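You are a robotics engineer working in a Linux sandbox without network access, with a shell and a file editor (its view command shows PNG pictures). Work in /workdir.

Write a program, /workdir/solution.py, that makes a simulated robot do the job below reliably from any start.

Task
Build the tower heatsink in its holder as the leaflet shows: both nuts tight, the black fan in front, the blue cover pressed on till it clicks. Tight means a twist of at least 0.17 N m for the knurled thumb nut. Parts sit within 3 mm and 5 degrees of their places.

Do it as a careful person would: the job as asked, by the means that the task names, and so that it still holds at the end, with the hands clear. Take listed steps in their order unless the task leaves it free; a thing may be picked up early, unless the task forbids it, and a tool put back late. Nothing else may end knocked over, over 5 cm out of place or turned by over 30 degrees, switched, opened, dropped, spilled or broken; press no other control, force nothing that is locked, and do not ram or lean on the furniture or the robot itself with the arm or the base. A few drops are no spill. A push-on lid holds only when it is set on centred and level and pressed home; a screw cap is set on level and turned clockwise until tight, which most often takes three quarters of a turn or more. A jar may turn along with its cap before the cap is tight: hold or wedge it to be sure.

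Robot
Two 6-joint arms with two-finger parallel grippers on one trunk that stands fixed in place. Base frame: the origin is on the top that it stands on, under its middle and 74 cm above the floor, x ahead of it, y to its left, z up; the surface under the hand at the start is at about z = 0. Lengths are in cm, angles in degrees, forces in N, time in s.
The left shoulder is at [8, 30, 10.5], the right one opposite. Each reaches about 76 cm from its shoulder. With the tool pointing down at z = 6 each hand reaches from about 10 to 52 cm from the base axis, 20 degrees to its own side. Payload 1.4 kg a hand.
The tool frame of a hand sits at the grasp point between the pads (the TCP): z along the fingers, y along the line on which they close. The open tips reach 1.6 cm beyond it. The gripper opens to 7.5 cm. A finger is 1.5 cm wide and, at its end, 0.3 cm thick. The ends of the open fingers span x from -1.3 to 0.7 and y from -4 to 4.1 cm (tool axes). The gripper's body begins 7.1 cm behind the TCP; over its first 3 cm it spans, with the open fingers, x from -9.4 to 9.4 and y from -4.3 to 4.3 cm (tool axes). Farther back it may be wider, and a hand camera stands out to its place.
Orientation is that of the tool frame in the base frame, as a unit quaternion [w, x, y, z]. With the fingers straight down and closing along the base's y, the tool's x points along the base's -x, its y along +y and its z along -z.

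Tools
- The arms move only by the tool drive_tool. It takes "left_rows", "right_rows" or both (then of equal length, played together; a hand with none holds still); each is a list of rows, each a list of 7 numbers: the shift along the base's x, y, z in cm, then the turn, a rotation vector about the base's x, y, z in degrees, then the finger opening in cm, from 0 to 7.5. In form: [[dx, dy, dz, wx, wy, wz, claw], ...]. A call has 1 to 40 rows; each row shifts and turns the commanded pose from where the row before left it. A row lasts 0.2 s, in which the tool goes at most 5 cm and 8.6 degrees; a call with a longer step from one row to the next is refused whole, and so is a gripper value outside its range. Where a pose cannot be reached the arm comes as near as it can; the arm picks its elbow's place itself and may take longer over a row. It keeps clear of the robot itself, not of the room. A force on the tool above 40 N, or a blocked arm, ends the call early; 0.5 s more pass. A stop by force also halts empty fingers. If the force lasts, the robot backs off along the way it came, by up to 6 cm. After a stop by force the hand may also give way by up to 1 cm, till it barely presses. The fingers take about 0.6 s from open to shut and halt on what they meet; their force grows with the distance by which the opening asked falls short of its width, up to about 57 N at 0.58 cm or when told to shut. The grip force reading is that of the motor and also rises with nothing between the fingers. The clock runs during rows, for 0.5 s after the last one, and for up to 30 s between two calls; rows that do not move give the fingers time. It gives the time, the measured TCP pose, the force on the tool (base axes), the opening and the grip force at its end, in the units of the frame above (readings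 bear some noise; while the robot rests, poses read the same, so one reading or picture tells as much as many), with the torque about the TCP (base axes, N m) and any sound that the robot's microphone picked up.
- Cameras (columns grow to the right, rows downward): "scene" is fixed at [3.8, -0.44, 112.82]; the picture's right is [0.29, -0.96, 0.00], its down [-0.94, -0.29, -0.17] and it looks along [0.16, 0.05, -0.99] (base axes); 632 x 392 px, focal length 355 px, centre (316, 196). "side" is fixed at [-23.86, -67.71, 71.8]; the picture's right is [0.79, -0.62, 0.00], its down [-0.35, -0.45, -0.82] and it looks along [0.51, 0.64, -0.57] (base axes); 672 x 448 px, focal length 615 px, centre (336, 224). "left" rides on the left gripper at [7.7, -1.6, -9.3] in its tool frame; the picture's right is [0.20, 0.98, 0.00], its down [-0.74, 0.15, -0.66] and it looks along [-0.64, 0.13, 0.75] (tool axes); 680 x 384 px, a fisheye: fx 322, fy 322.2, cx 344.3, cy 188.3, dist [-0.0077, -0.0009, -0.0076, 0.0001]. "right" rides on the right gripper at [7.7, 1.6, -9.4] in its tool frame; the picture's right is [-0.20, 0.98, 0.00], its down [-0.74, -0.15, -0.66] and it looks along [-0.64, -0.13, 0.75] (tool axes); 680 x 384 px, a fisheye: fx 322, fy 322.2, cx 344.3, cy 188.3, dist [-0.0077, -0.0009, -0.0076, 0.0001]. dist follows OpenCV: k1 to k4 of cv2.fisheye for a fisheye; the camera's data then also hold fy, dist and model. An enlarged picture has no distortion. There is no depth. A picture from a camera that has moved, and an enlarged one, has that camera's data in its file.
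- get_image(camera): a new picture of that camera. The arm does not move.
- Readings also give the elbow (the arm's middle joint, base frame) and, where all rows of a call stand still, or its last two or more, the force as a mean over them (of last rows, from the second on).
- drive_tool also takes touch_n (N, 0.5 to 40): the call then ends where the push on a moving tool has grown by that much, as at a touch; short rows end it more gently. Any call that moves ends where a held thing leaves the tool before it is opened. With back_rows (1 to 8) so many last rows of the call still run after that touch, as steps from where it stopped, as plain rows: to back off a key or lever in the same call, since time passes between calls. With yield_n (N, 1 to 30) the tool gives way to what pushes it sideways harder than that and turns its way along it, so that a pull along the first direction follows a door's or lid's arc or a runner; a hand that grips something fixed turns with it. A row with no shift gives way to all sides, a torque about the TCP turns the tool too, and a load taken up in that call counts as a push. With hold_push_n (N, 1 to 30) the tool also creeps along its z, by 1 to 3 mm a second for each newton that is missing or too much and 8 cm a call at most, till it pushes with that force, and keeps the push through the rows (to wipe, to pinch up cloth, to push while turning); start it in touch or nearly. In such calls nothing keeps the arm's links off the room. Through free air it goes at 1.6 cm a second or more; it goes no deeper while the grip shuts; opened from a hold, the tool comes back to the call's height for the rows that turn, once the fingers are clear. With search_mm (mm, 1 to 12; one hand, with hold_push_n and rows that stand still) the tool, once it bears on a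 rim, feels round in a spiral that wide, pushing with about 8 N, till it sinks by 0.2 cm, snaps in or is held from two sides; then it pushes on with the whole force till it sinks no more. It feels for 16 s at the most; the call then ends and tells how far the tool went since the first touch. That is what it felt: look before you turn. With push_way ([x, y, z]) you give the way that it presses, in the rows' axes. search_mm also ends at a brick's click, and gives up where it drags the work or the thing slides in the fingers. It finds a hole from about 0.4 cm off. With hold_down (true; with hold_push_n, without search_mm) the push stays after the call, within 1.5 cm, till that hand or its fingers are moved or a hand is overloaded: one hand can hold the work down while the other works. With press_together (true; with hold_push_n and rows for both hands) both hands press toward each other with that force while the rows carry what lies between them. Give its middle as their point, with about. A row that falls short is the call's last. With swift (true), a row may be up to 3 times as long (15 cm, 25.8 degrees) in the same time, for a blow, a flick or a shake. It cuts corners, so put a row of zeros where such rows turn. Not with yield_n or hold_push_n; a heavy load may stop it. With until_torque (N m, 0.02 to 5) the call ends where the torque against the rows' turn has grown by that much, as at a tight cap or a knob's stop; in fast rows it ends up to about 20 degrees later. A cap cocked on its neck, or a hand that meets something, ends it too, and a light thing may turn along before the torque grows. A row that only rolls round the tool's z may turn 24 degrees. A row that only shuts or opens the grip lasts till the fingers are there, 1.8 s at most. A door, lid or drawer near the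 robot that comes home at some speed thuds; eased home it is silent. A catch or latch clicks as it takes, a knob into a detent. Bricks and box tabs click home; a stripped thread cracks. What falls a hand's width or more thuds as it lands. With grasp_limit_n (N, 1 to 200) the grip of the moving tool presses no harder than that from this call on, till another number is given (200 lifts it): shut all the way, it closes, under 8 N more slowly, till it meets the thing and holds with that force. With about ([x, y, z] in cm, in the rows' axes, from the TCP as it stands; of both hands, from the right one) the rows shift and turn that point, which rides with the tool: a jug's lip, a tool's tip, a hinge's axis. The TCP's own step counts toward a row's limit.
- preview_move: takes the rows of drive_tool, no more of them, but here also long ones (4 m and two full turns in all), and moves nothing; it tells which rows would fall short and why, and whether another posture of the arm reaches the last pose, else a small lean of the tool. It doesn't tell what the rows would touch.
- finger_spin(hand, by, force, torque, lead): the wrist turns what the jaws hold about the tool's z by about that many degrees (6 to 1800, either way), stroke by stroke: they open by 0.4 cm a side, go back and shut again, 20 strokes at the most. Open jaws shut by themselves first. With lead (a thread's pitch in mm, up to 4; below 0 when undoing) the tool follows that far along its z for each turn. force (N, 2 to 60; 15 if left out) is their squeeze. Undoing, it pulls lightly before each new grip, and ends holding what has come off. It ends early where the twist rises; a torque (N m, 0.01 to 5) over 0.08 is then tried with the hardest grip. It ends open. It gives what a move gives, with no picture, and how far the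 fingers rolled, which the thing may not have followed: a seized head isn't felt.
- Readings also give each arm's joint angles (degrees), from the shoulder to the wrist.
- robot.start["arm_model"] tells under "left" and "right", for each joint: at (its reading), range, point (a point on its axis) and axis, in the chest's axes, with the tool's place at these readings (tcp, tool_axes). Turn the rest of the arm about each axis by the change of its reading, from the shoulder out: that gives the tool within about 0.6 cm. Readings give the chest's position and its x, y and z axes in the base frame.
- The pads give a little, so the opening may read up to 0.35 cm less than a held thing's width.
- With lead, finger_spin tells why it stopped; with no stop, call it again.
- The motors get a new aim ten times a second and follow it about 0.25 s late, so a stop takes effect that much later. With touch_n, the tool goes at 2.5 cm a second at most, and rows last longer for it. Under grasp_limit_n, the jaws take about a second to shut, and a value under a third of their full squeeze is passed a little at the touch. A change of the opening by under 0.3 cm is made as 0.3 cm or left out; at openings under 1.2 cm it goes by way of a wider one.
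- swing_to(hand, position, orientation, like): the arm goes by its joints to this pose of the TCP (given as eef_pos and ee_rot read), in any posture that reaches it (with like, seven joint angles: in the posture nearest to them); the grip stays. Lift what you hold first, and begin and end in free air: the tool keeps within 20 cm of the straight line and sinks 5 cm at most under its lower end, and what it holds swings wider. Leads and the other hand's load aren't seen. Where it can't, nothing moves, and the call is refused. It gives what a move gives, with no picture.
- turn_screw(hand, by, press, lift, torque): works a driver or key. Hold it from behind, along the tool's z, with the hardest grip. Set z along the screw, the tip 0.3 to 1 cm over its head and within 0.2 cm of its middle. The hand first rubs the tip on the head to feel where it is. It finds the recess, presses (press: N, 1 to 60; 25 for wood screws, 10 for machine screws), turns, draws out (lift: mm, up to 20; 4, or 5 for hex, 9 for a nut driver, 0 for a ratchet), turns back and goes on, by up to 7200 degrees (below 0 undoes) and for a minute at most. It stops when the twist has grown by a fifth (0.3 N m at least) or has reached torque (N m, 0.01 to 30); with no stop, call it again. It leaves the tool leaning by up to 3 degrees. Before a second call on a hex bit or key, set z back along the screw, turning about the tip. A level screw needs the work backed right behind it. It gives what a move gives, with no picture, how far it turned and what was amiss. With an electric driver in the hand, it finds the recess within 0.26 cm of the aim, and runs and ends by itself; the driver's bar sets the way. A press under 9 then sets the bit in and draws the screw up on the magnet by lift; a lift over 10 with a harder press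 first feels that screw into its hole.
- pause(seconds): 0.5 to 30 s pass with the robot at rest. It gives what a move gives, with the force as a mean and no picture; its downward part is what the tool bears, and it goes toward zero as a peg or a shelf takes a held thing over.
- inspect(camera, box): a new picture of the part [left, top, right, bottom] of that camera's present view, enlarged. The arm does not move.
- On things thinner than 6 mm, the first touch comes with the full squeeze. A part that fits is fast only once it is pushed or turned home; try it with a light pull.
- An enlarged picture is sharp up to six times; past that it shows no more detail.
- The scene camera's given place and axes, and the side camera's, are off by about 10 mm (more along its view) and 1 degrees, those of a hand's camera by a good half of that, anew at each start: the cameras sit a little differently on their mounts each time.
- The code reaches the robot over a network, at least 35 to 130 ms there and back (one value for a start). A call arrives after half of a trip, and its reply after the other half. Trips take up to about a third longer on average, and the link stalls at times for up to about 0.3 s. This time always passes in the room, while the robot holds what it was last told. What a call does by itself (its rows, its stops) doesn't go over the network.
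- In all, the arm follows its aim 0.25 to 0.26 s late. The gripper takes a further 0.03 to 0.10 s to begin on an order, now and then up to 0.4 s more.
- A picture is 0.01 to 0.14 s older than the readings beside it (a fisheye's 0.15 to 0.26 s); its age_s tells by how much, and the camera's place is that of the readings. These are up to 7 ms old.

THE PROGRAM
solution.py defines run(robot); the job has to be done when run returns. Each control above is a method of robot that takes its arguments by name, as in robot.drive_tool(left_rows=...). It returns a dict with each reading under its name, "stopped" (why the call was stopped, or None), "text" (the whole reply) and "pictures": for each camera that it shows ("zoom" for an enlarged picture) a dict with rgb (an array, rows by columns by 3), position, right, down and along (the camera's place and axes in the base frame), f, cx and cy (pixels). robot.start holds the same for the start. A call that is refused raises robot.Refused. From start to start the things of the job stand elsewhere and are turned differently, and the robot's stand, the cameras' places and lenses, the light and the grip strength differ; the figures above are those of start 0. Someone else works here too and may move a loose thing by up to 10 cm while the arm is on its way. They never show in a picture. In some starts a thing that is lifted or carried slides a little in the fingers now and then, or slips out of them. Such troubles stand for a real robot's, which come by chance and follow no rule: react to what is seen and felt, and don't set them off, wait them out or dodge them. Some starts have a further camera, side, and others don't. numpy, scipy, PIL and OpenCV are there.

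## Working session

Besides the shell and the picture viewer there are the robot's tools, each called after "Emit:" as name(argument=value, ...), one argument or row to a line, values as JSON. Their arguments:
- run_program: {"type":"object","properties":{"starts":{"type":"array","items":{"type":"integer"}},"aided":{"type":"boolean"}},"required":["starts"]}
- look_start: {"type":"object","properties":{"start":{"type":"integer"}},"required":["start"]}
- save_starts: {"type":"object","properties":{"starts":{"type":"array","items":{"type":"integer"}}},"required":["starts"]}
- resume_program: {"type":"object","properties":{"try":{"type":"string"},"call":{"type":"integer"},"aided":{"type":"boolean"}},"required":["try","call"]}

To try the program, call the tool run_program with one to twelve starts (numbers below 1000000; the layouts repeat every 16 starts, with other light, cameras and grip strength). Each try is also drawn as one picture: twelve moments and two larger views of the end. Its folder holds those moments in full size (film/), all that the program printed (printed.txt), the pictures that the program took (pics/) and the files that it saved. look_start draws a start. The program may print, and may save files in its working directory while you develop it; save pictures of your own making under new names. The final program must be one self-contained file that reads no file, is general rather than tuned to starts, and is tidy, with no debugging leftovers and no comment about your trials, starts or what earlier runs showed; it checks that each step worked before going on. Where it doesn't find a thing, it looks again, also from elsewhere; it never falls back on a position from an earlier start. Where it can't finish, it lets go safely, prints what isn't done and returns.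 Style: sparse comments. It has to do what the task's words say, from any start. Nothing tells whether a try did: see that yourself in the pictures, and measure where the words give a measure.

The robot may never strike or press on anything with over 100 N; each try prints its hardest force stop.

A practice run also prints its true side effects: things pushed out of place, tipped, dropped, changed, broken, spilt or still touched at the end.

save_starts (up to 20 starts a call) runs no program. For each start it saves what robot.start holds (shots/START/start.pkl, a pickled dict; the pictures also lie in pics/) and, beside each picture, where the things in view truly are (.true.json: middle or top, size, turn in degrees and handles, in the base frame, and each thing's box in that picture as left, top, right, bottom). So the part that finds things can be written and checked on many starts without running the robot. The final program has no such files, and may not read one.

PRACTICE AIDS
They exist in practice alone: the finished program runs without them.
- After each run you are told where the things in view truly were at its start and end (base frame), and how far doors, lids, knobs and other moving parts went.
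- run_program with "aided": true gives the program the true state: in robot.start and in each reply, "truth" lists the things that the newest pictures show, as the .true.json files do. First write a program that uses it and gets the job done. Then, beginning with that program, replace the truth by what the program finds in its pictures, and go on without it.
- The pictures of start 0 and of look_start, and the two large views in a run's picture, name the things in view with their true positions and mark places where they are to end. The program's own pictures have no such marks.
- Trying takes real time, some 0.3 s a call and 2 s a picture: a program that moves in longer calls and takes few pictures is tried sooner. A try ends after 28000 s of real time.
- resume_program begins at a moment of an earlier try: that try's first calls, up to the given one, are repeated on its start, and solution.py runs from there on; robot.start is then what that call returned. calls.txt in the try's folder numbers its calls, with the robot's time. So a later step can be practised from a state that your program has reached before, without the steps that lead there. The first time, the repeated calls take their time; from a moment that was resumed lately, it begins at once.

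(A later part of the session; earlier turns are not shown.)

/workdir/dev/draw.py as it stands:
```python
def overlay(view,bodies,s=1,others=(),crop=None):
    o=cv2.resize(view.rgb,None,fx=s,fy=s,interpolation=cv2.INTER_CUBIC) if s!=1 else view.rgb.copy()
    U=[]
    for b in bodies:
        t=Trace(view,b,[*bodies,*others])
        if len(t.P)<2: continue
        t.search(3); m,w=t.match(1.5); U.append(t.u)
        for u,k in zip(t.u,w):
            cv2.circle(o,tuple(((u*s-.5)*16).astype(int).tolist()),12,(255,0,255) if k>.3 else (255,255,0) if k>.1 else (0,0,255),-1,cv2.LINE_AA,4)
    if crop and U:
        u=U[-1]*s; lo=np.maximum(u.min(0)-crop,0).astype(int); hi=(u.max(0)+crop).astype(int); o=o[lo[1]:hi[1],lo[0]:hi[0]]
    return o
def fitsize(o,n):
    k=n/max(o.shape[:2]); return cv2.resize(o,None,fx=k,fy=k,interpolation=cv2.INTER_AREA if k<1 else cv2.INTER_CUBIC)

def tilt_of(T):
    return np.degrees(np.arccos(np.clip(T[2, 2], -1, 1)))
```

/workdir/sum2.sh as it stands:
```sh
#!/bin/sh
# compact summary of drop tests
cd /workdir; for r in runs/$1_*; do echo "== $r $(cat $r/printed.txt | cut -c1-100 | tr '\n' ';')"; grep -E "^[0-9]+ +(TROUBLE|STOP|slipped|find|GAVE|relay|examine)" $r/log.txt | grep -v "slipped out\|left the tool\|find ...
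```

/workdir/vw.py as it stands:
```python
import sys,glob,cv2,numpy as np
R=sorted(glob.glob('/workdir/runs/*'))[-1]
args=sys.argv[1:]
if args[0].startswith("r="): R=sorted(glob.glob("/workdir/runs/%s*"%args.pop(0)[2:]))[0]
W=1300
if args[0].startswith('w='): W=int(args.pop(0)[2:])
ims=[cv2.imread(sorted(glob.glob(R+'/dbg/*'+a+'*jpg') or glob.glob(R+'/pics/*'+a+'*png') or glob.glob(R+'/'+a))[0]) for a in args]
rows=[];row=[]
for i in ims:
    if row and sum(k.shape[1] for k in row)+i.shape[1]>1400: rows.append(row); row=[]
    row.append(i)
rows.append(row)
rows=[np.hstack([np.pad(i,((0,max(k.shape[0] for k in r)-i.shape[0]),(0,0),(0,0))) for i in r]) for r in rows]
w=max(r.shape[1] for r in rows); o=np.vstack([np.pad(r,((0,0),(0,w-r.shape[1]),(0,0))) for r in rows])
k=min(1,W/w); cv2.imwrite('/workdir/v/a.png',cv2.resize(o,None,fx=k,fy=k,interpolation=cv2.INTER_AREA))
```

Emit:
run_program(
  starts=[1,2,5,9,4,7],
  aided=true,
)

```text
start 1: the program ran to its end; ended at 1703 s after 828 calls; force stops 0; side effects: none; picture: runs/057_start1/film.png
truly, at the start (base frame, cm): copper base block middle [63.6, 23.6, 1.6], turned 107.0 degrees; looped heat pipe middle [40.6, 18.5, 7.0], turned -90.0 degrees; looped heat pipe middle [44.4, 18.5, 7.0], turned -90.0 degrees; looped heat pipe middle [48.4, 18.5, 7.0], turned -90.0 degrees; clamp bar middle [18.1, 24.9, 0.9], turned -64.0 degrees; fin pack middle [21.7, -39.8, 1.0], turned 157.0 degrees; fin pack middle [18.3, -12.4, 1.0], turned -103.0 degrees; fin pack middle [36.0, -27.8, 1.0], turned 15.0 degrees; fin pack middle [35.6, -38.9, 1.0], turned -93.0 degrees; slide-on fan middle [46.7, -20.6, 4.2], turned 85.0 degrees; slide-on fan middle [52.4, -40.2, 4.2], turned 27.0 degrees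; knurled thumb nut middle [24.2, 5.3, 0.7], turned -26.0 degrees; knurled thumb nut middle [22.8, -1.6, 0.7], turned -96.0 degrees; top cover middle [45.5, 6.0, 0.7], turned -72.0 degrees; carton middle [48.0, 43.5, 4.5], turned 0.0 degrees; tower heatsink leaflet middle [60.6, -9.4, 13.3], turned -91.0 degrees
truly, at the end (base frame, cm): copper base block middle [37.0, -10.5, 2.4], turned -90.0 degrees; looped heat pipe middle [38.5, -10.5, 7.6], turned -90.0 degrees; looped heat pipe middle [37.0, -10.5, 7.6], turned -90.0 degrees; looped heat pipe middle [35.5, -10.5, 7.6], turned -90.0 degrees; clamp bar middle [37.0, -10.5, 3.1], turned 90.0 degrees; fin pack middle [37.0, -10.5, 11.8], turned 90.0 degrees; fin pack middle [37.0, -10.5, 7.8], turned -90.0 degrees; fin pack middle [37.0, -10.5, 5.8], turned 90.0 degrees; fin pack middle [37.0, -10.5, 9.8], turned 90.0 degrees; slide-on fan middle [33.7, -10.6, 8.9], turned -90.0 degrees; slide-on fan middle [40.3, -10.5, 8.9], turned 90.0 degrees; knurled thumb nut middle [41.2, -10.5, 4.1], turned -90.0 degrees; knurled thumb nut middle [32.8, -10.5, 4.1], turned -84.0 degrees; top cover middle [37.0, -10.5, 13.7], turned -90.0 degrees; tower heatsink leaflet middle [60.6, -9.4, 13.3], turned -91.0 degrees

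start 2: the program ran to its end; ended at 723 s after 262 calls; force stops 0; side effects: none; picture: runs/057_start2/film.png
truly, at the start (base frame, cm): copper base block middle [25.8, 27.1, 1.6], turned 16.0 degrees; looped heat pipe middle [35.6, 23.5, 7.0], turned -90.0 degrees; looped heat pipe middle [39.4, 23.5, 7.0], turned -90.0 degrees; looped heat pipe middle [43.4, 23.5, 7.0], turned -90.0 degrees; clamp bar middle [49.4, 33.8, 0.9], turned 85.0 degrees; fin pack middle [17.7, -40.2, 1.0], turned -158.0 degrees; fin pack middle [9.2, 0.9, 1.0], turned 80.0 degrees; fin pack middle [41.0, -26.6, 1.0], turned 94.0 degrees; fin pack middle [9.8, -15.2, 1.0], turned 89.0 degrees; slide-on fan middle [30.0, -25.1, 4.2], turned 26.0 degrees; slide-on fan middle [33.2, -35.7, 4.2], turned -74.0 degrees; knurled thumb nut middle [15.4, 9.2, 0.7], turned -71.0 degrees; knurled thumb nut middle [19.0, -0.8, 0.7], turned -61.0 degrees; top cover middle [38.4, 8.2, 0.7], turned -92.0 degrees; carton middle [43.0, 48.5, 4.5], turned 0.0 degrees; carton middle [43.0, -54.5, 4.5], turned 0.0 degrees
truly, at the end (base frame, cm): copper base block middle [32.0, -5.5, 2.4], turned -90.0 degrees; looped heat pipe middle [33.6, -5.5, 7.6], turned -90.0 degrees; looped heat pipe middle [32.1, -5.5, 7.6], turned -90.0 degrees; looped heat pipe middle [30.5, -5.5, 7.6], turned -90.0 degrees; clamp bar middle [44.9, 37.0, 0.9], turned 85.0 degrees; fin pack middle [17.7, -40.2, 1.0], turned -158.0 degrees; fin pack middle [9.2, 0.9, 1.0], turned 80.0 degrees; fin pack middle [41.0, -26.6, 1.0], turned 94.0 degrees; fin pack middle [9.8, -15.2, 1.0], turned 89.0 degrees; slide-on fan middle [30.0, -25.1, 4.2], turned 26.0 degrees; slide-on fan middle [33.2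, -35.7, 4.2], turned -74.0 degrees; knurled thumb nut middle [15.4, 9.2, 0.7], turned -71.0 degrees; knurled thumb nut middle [19.0, -0.8, 0.7], turned -61.0 degrees; top cover middle [38.4, 8.2, 0.7], turned -92.0 degrees; carton middle [43.0, 48.5, 4.5], turned 0.0 degrees; carton middle [43.0, -54.5, 4.5], turned 0.0 degrees
FAILED the clamp bar no hand can take the bar

start 5: the program ran to its end; ended at 669 s after 288 calls; force stops 0; side effects: none; picture: runs/057_start5/film.png
truly, at the start (base frame, cm): copper base block middle [28.4, 21.2, 1.6], turned 15.0 degrees; looped heat pipe middle [40.6, 18.5, 7.0], turned -90.0 degrees; looped heat pipe middle [44.4, 18.5, 7.0], turned -90.0 degrees; looped heat pipe middle [48.4, 18.5, 7.0], turned -90.0 degrees; clamp bar middle [16.1, 10.1, 0.9], turned 136.0 degrees; fin pack middle [33.0, -32.5, 1.0], turned 0.0 degrees; fin pack middle [20.6, -37.5, 1.0], turned 14.0 degrees; fin pack middle [62.2, -35.4, 1.0], turned -54.0 degrees; fin pack middle [35.9, -42.5, 1.0], turned 137.0 degrees; slide-on fan middle [46.7, -15.3, 4.2], turned 67.0 degrees; slide-on fan middle [47.1, -36.1, 4.2], turned -93.0 degrees; knurled thumb nut middle [24.4, 3.7, 0.7], turned -83.0 degrees; knurled thumb nut middle [29.3, 5.9, 0.7], turned -110.0 degrees; top cover middle [40.1, 5.9, 0.7], turned 33.0 degrees; carton middle [48.0, 43.5, 4.5], turned 0.0 degrees; carton middle [48.0, -59.5, 4.5], turned 0.0 degrees
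truly, at the end (base frame, cm): copper base block middle [37.0, -10.5, 2.4], turned -90.0 degrees; looped heat pipe middle [38.6, -10.5, 7.6], turned -90.0 degrees; looped heat pipe middle [37.1, -10.5, 7.6], turned -90.0 degrees; looped heat pipe middle [35.6, -10.5, 7.6], turned -90.0 degrees; clamp bar middle [37.5, -9.8, 4.6], turned -93.0 degrees; fin pack middle [33.0, -32.5, 1.0], turned 0.0 degrees; fin pack middle [20.6, -37.5, 1.0], turned 14.0 degrees; fin pack middle [62.2, -35.4, 1.0], turned -54.0 degrees; fin pack middle [35.9, -42.5, 1.0], turned 137.0 degrees; slide-on fan middle [11.2, -7.1, 1.8], turned -31.0 degrees; slide-on fan middle [47.1, -36.1, 4.2], turned -93.0 degrees; knurled thumb nut middle [24.4, 3.7, 0.7], turned -83.0 degrees; knurled thumb nut middle [29.3, 5.9, 0.7], turned -110.0 degrees; top cover middle [40.1, 5.9, 0.7], turned 33.0 degrees; tower heatsink leaflet middle [61.7, 5.7, 13.3], turned -90.0 degrees
FAILED the clamp bar the right arm can't reach its goal

start 9: the program ran to its end; ended at 173 s after 98 calls; force stops 0; side effects: none; picture: runs/057_start9/film.png
truly, at the start (base frame, cm): copper base block middle [27.1, 18.7, 1.6], turned 75.0 degrees; looped heat pipe middle [40.6, 18.5, 7.0], turned -90.0 degrees; looped heat pipe middle [44.4, 18.5, 7.0], turned -90.0 degrees; looped heat pipe middle [48.4, 18.5, 7.0], turned -90.0 degrees; clamp bar middle [15.1, -8.2, 0.9], turned 147.0 degrees; fin pack middle [19.9, -20.7, 1.0], turned -85.0 degrees; fin pack middle [21.7, -37.4, 1.0], turned -6.0 degrees; fin pack middle [30.2, -25.3, 1.0], turned 20.0 degrees; fin pack middle [33.2, -35.9, 1.0], turned -107.0 degrees; slide-on fan middle [48.4, -18.9, 4.2], turned -104.0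 degrees; slide-on fan middle [44.7, -31.8, 4.2], turned -33.0 degrees; knurled thumb nut middle [25.5, 1.0, 0.7], turned 124.0 degrees; knurled thumb nut middle [32.6, 1.4, 0.7], turned -85.0 degrees; top cover middle [46.5, 3.9, 0.7], turned -63.0 degrees; carton middle [48.0, 43.5, 4.5], turned 0.0 degrees; carton middle [48.0, -59.5, 4.5], turned 0.0 degrees
truly, at the end (base frame, cm): copper base block middle [37.0, -10.5, 2.4], turned 90.0 degrees; looped heat pipe middle [47.2, 6.9, 1.1], turned -53.0 degrees; looped heat pipe middle [44.4, 18.5, 7.0], turned -90.0 degrees; looped heat pipe middle [48.4, 18.5, 7.0], turned -90.0 degrees; clamp bar middle [15.1, -8.2, 0.9], turned 147.0 degrees; fin pack middle [19.9, -20.7, 1.0], turned -85.0 degrees; fin pack middle [21.7, -37.4, 1.0], turned -6.0 degrees; fin pack middle [30.2, -25.3, 1.0], turned 20.0 degrees; fin pack middle [33.2, -35.9, 1.0], turned -107.0 degrees; slide-on fan middle [48.4, -18.9, 4.2], turned -104.0 degrees; slide-on fan middle [44.7, -31.8, 4.2], turned -33.0 degrees; knurled thumb nut middle [25.5, 1.0, 0.7], turned 124.0 degrees; knurled thumb nut middle [32.6, 1.4, 0.7], turned -85.0 degrees; top cover middle [46.5, 3.9, 0.7], turned -63.0 degrees; tower heatsink leaflet middle [62.9, -5.5, 13.3], turned -91.0 degrees; carton middle [48.0, 43.5, 4.5], turned 0.0 degrees
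FAILED the pipes no hand can take the pipe

start 4: the program ran to its end; ended at 1669 s after 842 calls; force stops 0; side effects: none; picture: runs/057_start4/film.png
truly, at the start (base frame, cm): copper base block middle [10.8, -5.9, 1.6], turned 22.0 degrees; looped heat pipe middle [40.6, 18.5, 7.0], turned -90.0 degrees; looped heat pipe middle [44.4, 18.5, 7.0], turned -90.0 degrees; looped heat pipe middle [48.4, 18.5, 7.0], turned -90.0 degrees; clamp bar middle [30.4, 15.5, 0.9], turned 66.0 degrees; fin pack middle [21.8, -10.2, 1.0], turned 40.0 degrees; fin pack middle [25.6, -24.5, 1.0], turned -152.0 degrees; fin pack middle [41.7, -44.2, 1.0], turned 30.0 degrees; fin pack middle [60.5, -41.9, 1.0], turned 159.0 degrees; slide-on fan middle [44.2, -26.0, 4.2], turned -62.0 degrees; slide-on fan middle [35.3, -26.9, 4.2], turned -95.0 degrees; knurled thumb nut middle [30.8, 1.3, 0.7], turned -63.0 degrees; knurled thumb nut middle [25.0, 3.2, 0.7], turned 169.0 degrees; top cover middle [43.5, 6.6, 0.7], turned -63.0 degrees; carton middle [48.0, 43.5, 4.5], turned 0.0 degrees; carton middle [48.0, -59.5, 4.5], turned 0.0 degrees
truly, at the end (base frame, cm): copper base block middle [37.0, -10.5, 2.4], turned 91.0 degrees; looped heat pipe middle [38.5, -10.5, 7.6], turned -90.0 degrees; looped heat pipe middle [37.0, -10.5, 7.6], turned -90.0 degrees; looped heat pipe middle [35.5, -10.5, 7.6], turned -90.0 degrees; clamp bar middle [36.9, -10.5, 3.1], turned -89.0 degrees; fin pack middle [37.0, -10.5, 5.8], turned 90.0 degrees; fin pack middle [36.9, -10.5, 7.8], turned -90.0 degrees; fin pack middle [36.9, -10.6, 9.8], turned 90.0 degrees; fin pack middle [36.9, -10.6, 11.8], turned -90.0 degrees; slide-on fan middle [33.7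, -10.6, 8.9], turned -90.0 degrees; slide-on fan middle [40.3, -10.6, 8.9], turned 90.0 degrees; knurled thumb nut middle [32.8, -10.6, 4.1], turned -60.0 degrees; knurled thumb nut middle [41.2, -10.5, 4.1], turned 179.0 degrees; top cover middle [37.0, -10.5, 13.7], turned -90.0 degrees; tower heatsink leaflet middle [62.6, -6.5, 13.3], turned -90.0 degrees; carton middle [48.0, 43.5, 4.5], turned 0.0 degrees

start 7: the program ran to its end; ended at 1478 s after 714 calls; force stops 0; side effects: none; picture: runs/057_start7/film.png
truly, at the start (base frame, cm): copper base block middle [15.3, -6.5, 1.6], turned 46.0 degrees; looped heat pipe middle [40.6, 18.5, 7.0], turned -90.0 degrees; looped heat pipe middle [44.4, 18.5, 7.0], turned -90.0 degrees; looped heat pipe middle [48.4, 18.5, 7.0], turned -90.0 degrees; clamp bar middle [31.9, 27.8, 0.9], turned 112.0 degrees; fin pack middle [58.9, -37.7, 1.0], turned 169.0 degrees; fin pack middle [32.6, -41.4, 1.0], turned -38.0 degrees; fin pack middle [22.1, -23.6, 1.0], turned 21.0 degrees; fin pack middle [17.2, -35.1, 1.0], turned 82.0 degrees; slide-on fan middle [43.8, -24.1, 4.2], turned -97.0 degrees; slide-on fan middle [43.1, -40.8, 4.2], turned -111.0 degrees; knurled thumb nut middle [25.9, -0.1, 0.7], turned -176.0 degrees; knurled thumb nut middle [34.1, 7.7, 0.7], turned 137.0 degrees; top cover middle [46.0, 6.2, 0.7], turned -80.0 degrees; carton middle [48.0, 43.5, 4.5], turned 0.0 degrees; carton middle [48.0, -59.5, 4.5], turned 0.0 degrees
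truly, at the end (base frame, cm): copper base block middle [37.0, -10.5, 2.4], turned 90.0 degrees; looped heat pipe middle [38.5, -10.5, 7.6], turned -90.0 degrees; looped heat pipe middle [37.0, -10.5, 7.6], turned -90.0 degrees; looped heat pipe middle [35.5, -10.5, 7.6], turned -90.0 degrees; clamp bar middle [37.0, -10.5, 3.1], turned 90.0 degrees; fin pack middle [37.0, -10.5, 11.8], turned -90.0 degrees; fin pack middle [37.0, -10.5, 7.8], turned 90.0 degrees; fin pack middle [37.0, -10.5, 5.8], turned 90.0 degrees; fin pack middle [37.0, -10.5, 9.8], turned -90.0 degrees; slide-on fan middle [33.7, -10.5, 8.9], turned -90.0 degrees; slide-on fan middle [40.3, -10.5, 8.9], turned 90.0 degrees; knurled thumb nut middle [32.8, -10.5, 4.1], turned -157.0 degrees; knurled thumb nut middle [41.2, -10.5, 4.1], turned -167.0 degrees; top cover middle [37.0, -10.5, 13.7], turned -90.0 degrees; tower heatsink leaflet middle [63.0, -5.7, 13.3], turned -90.0 degrees; carton middle [48.0, 43.5, 4.5], turned 0.0 degrees
```

```bash
cd /workdir; ./sum2.sh 057 | cut -c1-420
```

```text
== runs/057_start1 
42 relay base left .40 0
 168 DROP pipe;35 1 9;f0.63 38 7;=0:.74;190 relay pipe right .35 0;=0:.78;243 relay bar left 1 0
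 259 DROP bar;22 23 7 ;f0.89 21 24;=0:.78;281 relay bar left 1 0;352 relay black fan right .52 0;365 relay black fan right .31 0;378 relay black fan right .29 0
 390 DROP black fan;44 -20 6;f0.59 45 -20;=0:.60;412 relay black fan right .48 0
 441 DROP nut;41 -19 4;f0.58 30 -9;=2:.34;f0.55 38 -15;=0:.11;f0.88 43 -20;=0:.92
 529 DROP pack;36 -19 16;f0.85 34 -21;=0:.83
 617 DROP pack;33 -30 6;f0.87 34 -30 ;=0:.87;663 relay pack right .92 0
 674 DROP pack;20 -12 2;f0.58 34 -21;688 examine pack;f0.51 7 -57;692 examine pack;f0.88 21 -14;=0:.88;
== runs/057_start2 FAILED the clamp bar no hand can take the bar;
f0.50 15 -52;53 examine pack;f0.53 23 -65;=2:.29;f0.54 22 41;70 examine pack;f0.82 17 -40;=0:.74;215 relay bar left .53 0;218 relay bar left .63 0;f0.64 34 22;=0:.55;f0.56 39 17;=0:.53;f0.70 45 35;=0:.74;248 relay bar left .63 0;f0.63 34 22;=2:.61;262 TROUBLE no hand can take the bar;262 GAVE UP the clamp bar no hand can take the bar;
== runs/057_start4 
164 relay bar left 1 0
 177 DROP bar;16 .9 2;f0.72 17 1;=0:.78;278 relay white fan right .62 0
 290 DROP white fan;14 -2 2;f0.70 19 6;=1:.72;332 relay pack right .97 0;337 relay pack right .92 0
 348 DROP pack;21 -17 3;f0.58 21 -52;362 examine pack;f0.84 21 -18;=0:.84;374 relay pack right .95 0;419 relay pack right .65 0;42 -43 3;f0.72 42 -43;=0:.84;441 relay pack right .65 0;29 -35 15;f0.82 29 -39;=0:.91;61 -41 3;f0.82 60 -41;=0:.88;555 relay white fan left .44 0;=0:.70;617 relay black fan right .55 0
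 647 DROP black fan;30 -10 14;f0.59 23 -13;=1:.69;680 relay black fan left 1 1;=1:.65;701 relay black fan right 1 0;=1:.62;724 relay black fan right 1 0;=0:.69;782 relay cover left 1 0
 795 DROP cover;24 .95 3;f0.89 25 1;=0:.90;
== runs/057_start5 FAILED the clamp bar the right arm can't reach its goal;
f0.52 18 -22;=1:.13;f0.51 50 19 ;=2:.41;f0.51 50 19 ;=1:.39;f0.76 62 -35;=0:.80;189 relay black fan right .66 0
 201 DROP black fan;13 -2 2;f0.50 13 -2 ;=1:.54;223 relay bar left 1 0
 254 DROP bar;37 -9 16;263 TROUBLE the right arm can't reach its goal;268 TROUBLE the right arm can't reach its goal;273 TROUBLE the right arm can't reach its goal;278 TROUBLE the right arm can't reach its goal;283 TROUBLE the right arm can't reach its goal;288 TROUBLE the right arm can't reach its goal;288 GAVE UP the clamp bar the right arm can't reach its goal;
== runs/057_start7 
155 relay bar left 1 0
 187 DROP bar;36 -10 6
 256 DROP nut;25 -9 17 ;f0.72 27 8;=1:.62;271 relay nut left 1 0;=0:.87;320 relay pack right .80 0
 331 DROP pack;19 -2 4;f0.57 48 56;=2:.31;f0.56 17 10;=1:.00;f0.51 20 10;=1:.01;f0.90 18 -3;=0:.83;422 relay pack right .55 0
 450 DROP pack;28 -10 13;f0.87 22 -11;=0:.90;518 relay white fan right .56 0
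 529 DROP white fan;32 -36 10;f0.74 21 -32;=1:.72;543 relay white fan right .48 0;=0:.72
 659 DROP cover;35 -1 16;f0.86 35 .7 ;=0:.85;673 relay cover left 1 0;
== runs/057_start9 FAILED the pipes no hand can take the pipe;

 84 DROP pipe;39 .89 9;f0.62 40 3;=0:.70;98 TROUBLE no hand can take the pipe;98 GAVE UP the pipes no hand can take the pipe;
```

```bash
cd /workdir; grep -E "^(21[5-9]|2[2-6][0-9]) " runs/057_start2/log.txt | grep -v " \(goal\|rrt\)" | sed 's/np.float64//; s/array//; s/\(\.[0-9][0-9]\)[0-9]*/\1/g; s/  */ /g; s/\b0\./\./g' | cut -c1-130 | uniq; ls runs/057_start2/dbg | grep jpg | tail -9 | tr '\n' ' '; python3 vw.py r=057_start2 0218_ 0221_ 0251_ 
```

```text
215 seated pipe .51 .62 [-.16 -. -.12 .04 .84 -4.13] TRUE [-1.5 . 7.6] yaw -90.0 tilt 0 | mine [-1.56 -.01 7.45] 85.9 .8
215 CHECKPOINT step04 t=535 real=792 cpu=284 rss=349
215 relay bar left .53 0 [24.91 10.36 . ] [ . . 150.] True 90 25
218 study bar 0 .74 [ -4.77 2.92 . . -. 179.6 ]
218 relay bar left .63 0 [24.91 10.36 . ] [ . . 150.] True 90 0
221 study bar 0
228 find bar ((.64), ([34.98, 22.53]))
232 examine bar 0:.55 0:.45 1:.42 1:.40 1:.38 2:.38 2:.38 2:.38
232 find bar ((.56), ([39.13, 17.49]))
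236 examine bar 0:.53 1:.37 0:.36 1:.32 1:.30 1:.27 1:.27 1:.23
236 find bar
244 find bar ((.70), ([45.44, 35.95]))
248 examine bar 0:.74 0:.71 2:.66 2:.61 2:.52 2:.52 1:.50 1:.48
248 relay bar left .63 0 [24.91 10.36 . ] [ . . 150.] True 90 0
251 study bar 0
258 find bar ((.63), ([34.98, 22.53]))
262 examine bar 2:.61 0:.54 0:.46 1:.39 2:.39 2:.39 2:.39 2:.39
262 TROUBLE no hand can take the bar
262 GAVE UP the clamp bar no hand can take the bar
0201_grip.jpg 0215_seated.jpg 0218_study.jpg 0221_lost.jpg 0232_examine.jpg 0236_examine.jpg 0248_examine.jpg 0251_lost.jpg 0262_examine.jpg 
```

View /workdir/v/a.png

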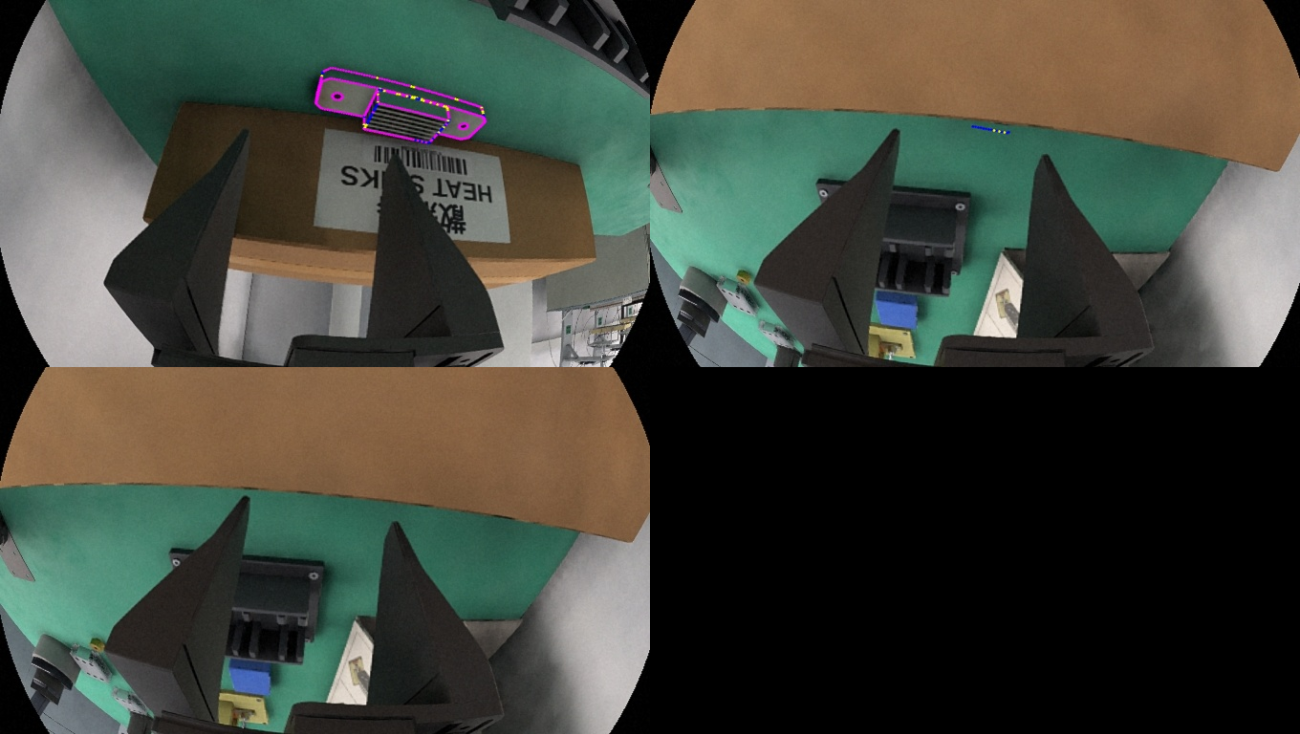

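```bash
cd /workdir; ls; wc -l src/*; cat build.sh; cat dev/t.py | head -80
```

```text
__pycache__
build.sh
d1.py
d10.py
d11.py
d12.py
d13.py
d2.py
d3.py
d4.py
d5.py
d6.py
d7.py
d8.py
d9.py
dd.sh
dev
dry.py
e1.py
e2.py
e3.py
e4.py
ed.py
final.py
last.sh
layouts.pkl
lg.sh
lint.py
mv.sh
off.py
old
pics
runs
shots
solution.py
src
start0
sum.sh
sum2.sh
tools.py
v
vt.py
vw.py
   115 src/a_geo.py
   142 src/b_shape.py
   191 src/c_parts.py
   198 src/d_fit.py
    62 src/e_chain.py
   335 src/f_arm.py
   207 src/g_find.py
   290 src/h_bench.py
   417 src/i_hands.py
   345 src/j_steps.py
  2302 total
#!/bin/sh
cd /workdir; cat src/[a-y]_*.py dev/draw.py dev/base.py "$@" > solution.py; python3 -m py_compile solution.py
```

```bash
cd /workdir; cat src/g_find.py
```

```text
# ---------------------------------------------------------------- finding things

# Colours as (log red/green, log blue/green).
HUES = dict(grey=(-0.03, 0), yellow=(0, -0.5), brown=(0.24, -0.35), copper=(0.5, -0.45), red=(1, 0.05),
            blue=(-0.5, 0.6))
ALIKE = ({"blue"}, {"black"}, {"grey", "white"}, {"copper", "brass"})


class Kind:
    """How a thing looks: its shape, its colour, points that show this colour, and the turn after which it repeats."""

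    def __init__(self, shape, colour, patch, period, count=1, least=0.5):
        self.shape, self.colour, self.count, self.least = SHAPES[shape], colour, count, least
        self.lay(np.eye(4), patch.reshape(-1, 3), period)

    def lay(self, rest, patch, period):
        self.rest, self.patch, self.period = rest, patch, period
        self.yaws = np.arange(0, period, 8) if period > 0 else np.arange(period, 1 - period, 3)
        self.doubt = ON_TABLE if len(self.yaws) > 1 else spread((3, 3, 0, 0, 0, 0.4))
        corners = carry(rest, self.shape.corners)
        low, high = corners.min(0) - 0.5, corners.max(0) + 0.5
        ring = lattice((low[0], high[0]), (low[1], high[1]), (0, carry(rest, patch)[:, 2].max()), 7)
        ring = carry(inv(rest), ring[((ring == low) | (ring == high))[:, :2].any(1)])
        self.ring = ring[self.shape.distance(ring, 9) < 1.5]

    def fallen(self, turn):
        other, corners = copy.copy(self), carry(pose(turn=turn), self.shape.corners)
        shift = -np.r_[(corners.min(0) + corners.max(0))[:2] / 2, corners[:, 2].min()]
        other.lay(pose(shift, turn), self.patch - 0.4 * Z, 360)
        return other


FAN_BODY = lattice((-1.5, 0.4), (-3.5, 3.5), (0.5, 7.5), 4)
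KINDS = {
    "holder": Kind("holder", "yellow", lattice((-5.5, 7), (-6.5, 6.5), PLATE, 7), -12),
    "leaflet": Kind("leaflet", "white", lattice(0, (-20, 20), (1, 18), 8) @ [X, Y, (0.5, 0, 1)], -6, least=0.35),
    "carton": Kind("carton", "gold", lattice((-16, 16), (-8, 8), 9, 7), -3, 2, least=0.15),
    "rack": Kind("rack", "black", lattice((-5.6, 5.6), (-4.7, 4.7), RACK_PLATE, 7), -12, least=0.3),
    "cover": Kind("cover", "blue", lattice((-2, 2), (-3.2, 3.2), 1.4), 180),
    "base": Kind("base", "copper", lattice((-2.3, 2.3), (-1.4, 1.4), 1.0), 180),
    "nut": Kind("nut", "brass", lattice((-0.6, 0.6), (-0.6, 0.6), NUT_H, 4), 1, 2),
    "pack": Kind("pack", "grey", lattice((-2.2, 2.2), (-3.6, 3.6), PACK_H, 6), 180, 4),
    "bar": Kind("bar", "grey", lattice((-4.8, 4.8), (-1, 1), 0.9, 6), 180),
    "black fan": Kind("fan", "black", FAN_BODY, 360, least=0.42),
    "white fan": Kind("fan", "white", FAN_BODY, 360),
    "pipe": Kind("pipe", "copper", lattice(0, 0, (4.5, 11), 12)[:, None] + [LEG_Y * Y, -LEG_Y * Y], 0, 0),
}
ON_SIDE, ON_BACK, ON_FRONT, ON_HEAD = (90, 0, 0), (0, 90, 0), (0, -90, 0), (180, 0, 0)
FALLS = {"base": (ON_SIDE, (129, 0, 0)), "pipe": (ON_BACK,), "bar": (ON_SIDE, ON_HEAD), "nut": (ON_SIDE, ON_HEAD),
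         "pack": (ON_SIDE, ON_BACK), "cover": (ON_SIDE, ON_BACK, ON_HEAD),
         "black fan": (ON_FRONT, ON_BACK, ON_HEAD), "white fan": (ON_FRONT, ON_BACK, ON_HEAD)}
# The ways in which a part can rest on the table; the further back, the more it takes to stand it up.
RESTS = {name: [KINDS[name]] * (name != "pipe") + [KINDS[name].fallen(turn) for turn in turns]
         for name, turns in FALLS.items()}


def chroma(rgb):
    logs = np.log(cv2.GaussianBlur(rgb.astype(np.float32), (0, 0), 1) + 10)
    return logs[..., ::2] - logs[..., 1:2]


def table_hue(view):
    values = view.sample(chroma(view.rgb), view.project(lattice((10, 45), (-35, 35), 0, 60)))
    counts, a, b = np.histogram2d(*values.T, 30, [(-2, 1), (-2, 1)])
    i, j = np.unravel_index(counts.argmax(), counts.shape)
    return np.median(values[norm(values - (a[i], b[j])) < 0.25], 0)


def paint(view, colour, table):
    """For each pixel, how far it has the colour."""
    if not view.paints:
        hue = chroma(view.rgb)
        nearest = norm(hue[:, :, None] - np.float32([table, *HUES.values()])).argmin(2)
        maps = {name: nearest == k for k, name in enumerate(("table", *HUES))}
        green = view.rgb[..., 1]
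        level = np.median(green[maps["table"]]) if maps["table"].mean() > 0.03 else 130
        maps["black"] = (maps["grey"] | (green < 0.22 * level)) & (green < 0.55 * level)
        maps["white"] = maps["grey"] & (green > 0.6 * level)
        maps["copper"] |= maps["brown"] | (view.rgb.min(2) > 215) & (green > 245)
        maps["copper"] &= cv2.blur(maps["red"].astype(np.float32), (7, 7)) < 0.1
        maps["gold"] = maps["yellow"] | maps["copper"]
        # Brass that glints is as pale as the holder, but it makes only a small spot.
        spot = 1.3 - 5 * cv2.blur(maps["yellow"].astype(np.float32), (101, 101))
        maps["brass"] = maps["copper"] + maps["yellow"] * np.clip(np.maximum(-0.8 - 2.5 * hue[..., 1], spot), 0.3, 1)
        view.paints = {name: np.minimum(m, view.rgb.any(2)).astype(np.float32) for name, m in maps.items()}
    return view.paints[colour]


def from_above(views, low, high, grain=0.11):
    """Joins views from one camera into one that looks straight down on a part of the table."""
    eye = views[0].camera.T[:3, 3]
    x, y = np.meshgrid(*(np.arange(b - grain / 2, a, -grain) for a, b in zip(low, high)), indexing="ij")
    rgb, best = np.zeros(x.shape + (3,), np.float32), np.zeros(x.shape)
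    for view in views:
        u = view.project(np.dstack([x, y, 0 * x]))
        inside, colours = view.inside(u, 1), view.sample(view.rgb, u).astype(np.float32)
        shared = inside & (best > 0)
        if shared.sum() > 500:
            colours *= np.median((rgb[shared] + 1) / (colours[shared] + 1), 0)
        merit = inside * (np.minimum(u, view.size - u).min(-1) + 1) * view.f[0] ** 4
        rgb[merit > best] = colours[merit > best]
        best = np.maximum(best, merit)
    cy, cx = (np.array(high) - eye[:2]) / grain
    return View(dict(rgb=np.clip(rgb, 0, 255).astype(np.uint8), position=eye, right=-Y, down=-X, along=-Z,
                     f=eye[2] / grain, cx=cx, cy=cy))


def showing(view, P, others):
    """Which of these points the view shows."""
    eye, seen = view.camera.T[:3, 3], view.inside(view.project(P))
    for shape, T in view.covers(others):
        seen &= ~shape.hides(carry(inv(T), eye), carry(inv(T), P))
    return seen


def likeness(view, kind, T, shifts, table, blur=1, others=()):
    """How well colour and edges match a thing at pose T, for each shift."""
    body, colours = Body(kind.shape, T), paint(view, kind.colour, table)
    trace = Trace(view, body, others)
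    patch, ring = carry(T, kind.patch), carry(T, kind.ring)
    eye = carry(inv(T), view.camera.T[:3, 3])
    ring = ring[showing(view, ring, others) & ~kind.shape.hides(eye, eye + 1.5 * (kind.ring - eye), 0.15)]
    patch = patch[showing(view, patch, others)]
    if min(len(trace.P), len(patch), len(ring)) < 6:
        return np.zeros(len(shifts)), np.zeros(len(shifts))
    inner, outer = (view.sample(colours, view.project(P + shifts[:, None])).mean(1) for P in (patch, ring))
    some = slice(None, None, len(trace.P) // 120 + 1)
    c = view.contrast(view.project(trace.world[some] + shifts[:, None]), trace.normal[some], blur)
    return inner - outer, (c ** 2 / (c ** 2 + 20 ** 2)) @ trace.weight[some] / trace.weight[some].sum()


def disc(radius, step):
    span = np.arange(-(radius // step), radius // step + 1) * step
    return np.array([(a, b, 0) for a in span for b in span if a * a + b * b <= radius ** 2])


def hunt(view, kind, T, radius, table, yaws=None, others=()):
    """Bodies that stand within radius of T and match the picture, with their scores; the best first."""
    middle = (T @ inv(kind.rest))[:3, 3]
    pixels = view.pixels(middle)
    step = max(2.5 / pixels, radius / 11)
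    shifts, blur = disc(radius, step), int(np.clip(0.5 * step * pixels, 1, 6))
    yaws = kind.yaws if yaws is None else np.array(yaws)
    poses = [swivelled(T, middle, yaw * Z) for yaw in yaws]
    scores = np.array([sum(likeness(view, kind, turned, shifts, table, blur, others)) for turned in poses])
    found, best = [], scores.max()
    while len(found) < 4 and scores.max() > max(0.5, best - 0.25):
        k, i = np.unravel_index(scores.argmax(), scores.shape)
        scores[np.ix_(abs(wrap(yaws - yaws[k], max(kind.period, 180))) < 20, norm(shifts - shifts[i]) < 1 + step)] = 0
        found.append(Body(kind.shape, pose(shifts[i]) @ poses[k], kind.doubt))
    doubt, view.camera.doubt = view.camera.doubt, None
    for body in found:
        fit([view], [body], 1.5 * step + 0.15, others)
        body.kind = kind
        body.score = rating([view], body, table, others)
    view.camera.doubt = doubt
    return sorted(found, key=lambda b: -b.score)


def rating(views, body, table, others):
    colour = np.mean([likeness(view, body.kind, body.T, np.zeros((1, 3)), table, 1, others)[0][0] for view in views])
    return np.sqrt(max(colour, 0) * agreement(views, body, others))


def search(view, kinds, low, high, table, known=(), count=1, beneath=()):
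    """The best matches of a thing between two corners of the table; of the known things it may lie on those beneath."""
    kind, rivals = kinds[0], [b for b in known if b not in beneath]
    middle, size = carry(kind.rest, kind.patch.mean(0)), np.sort(np.ptp(kind.patch, axis=0))[1:]
    x, y = np.meshgrid(*(np.arange(a, b, 0.3) for a, b in zip(low, high)), indexing="ij")
    P = np.dstack([x, y, 0 * x + middle[2]])
    colours = view.sample(paint(view, kind.colour, table), view.project(P))
    eye = view.camera.T[:3, 3]
    for shape, T in view.covers(rivals):
        rays = eye + 1.3 * (P[colours > 0] - eye)
        colours[colours > 0] *= ~shape.hides(carry(inv(T), eye), carry(inv(T), rays), 0.3)
    core, rim = (cv2.GaussianBlur(colours, (0, 0), k * np.sqrt(size.prod())) for k in (0.85, 2.5))
    heat, found, radius = core - rim, [], 0.35 * size.max() + 1.2
    for _ in range(count + 16):
        at = np.unravel_index(heat.argmax(), heat.shape)
        if heat[at] < (0.1 if kind.count else 0.04) or sum(b.score > kind.least + 0.15 for b in found) >= count:
            break
        heat[np.hypot(x - x[at], y - y[at]) < radius] = 0
        T = flat(x[at], y[at])
        T[2, 3] = PLATE * any(b.gaps(carry(T, [[0.4 * Z]]), np.zeros(1)) < 0 for b in beneath)
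        for body in [b for k in kinds for b in hunt(view, k, T @ k.rest, radius, table, others=known)[:1]]:
            share = showing(view, carry(body.T, body.kind.patch), known).mean()
            body.score *= min(0.6 + 0.5 * share, 1)
            if share > 0.45 and not any(pierces(body, *cover) for cover in view.covers([])):
                found.append(body)
        found.sort(key=lambda b: -b.score)
        found = [b for k, b in enumerate(found) if not any(overlap(b, c) for c in [*found[:k], *rivals])]
    return [b for b in found[:count] if b.score > kind.least]


def sweep(view, kind, low, high, table):
    """The best match, if any, of a large thing that stands between two corners of the table."""
    found = [b for x, y in tiles(low, high, 15) for b in hunt(view, kind, flat(x, y), 11, table)]
    return sorted((b for b in found if b.score > kind.least), key=lambda b: -b.score)[:1]


def pierces(body, shape, T):
    return (shape.distance(carry(inv(T) @ body.T, 0.8 * body.shape.skin + [0, 0, 0.05]), 1) < 0).any()


def overlap(a, b):
    return pierces(a, b.shape, b.T) or pierces(b, a.shape, a.T)
```

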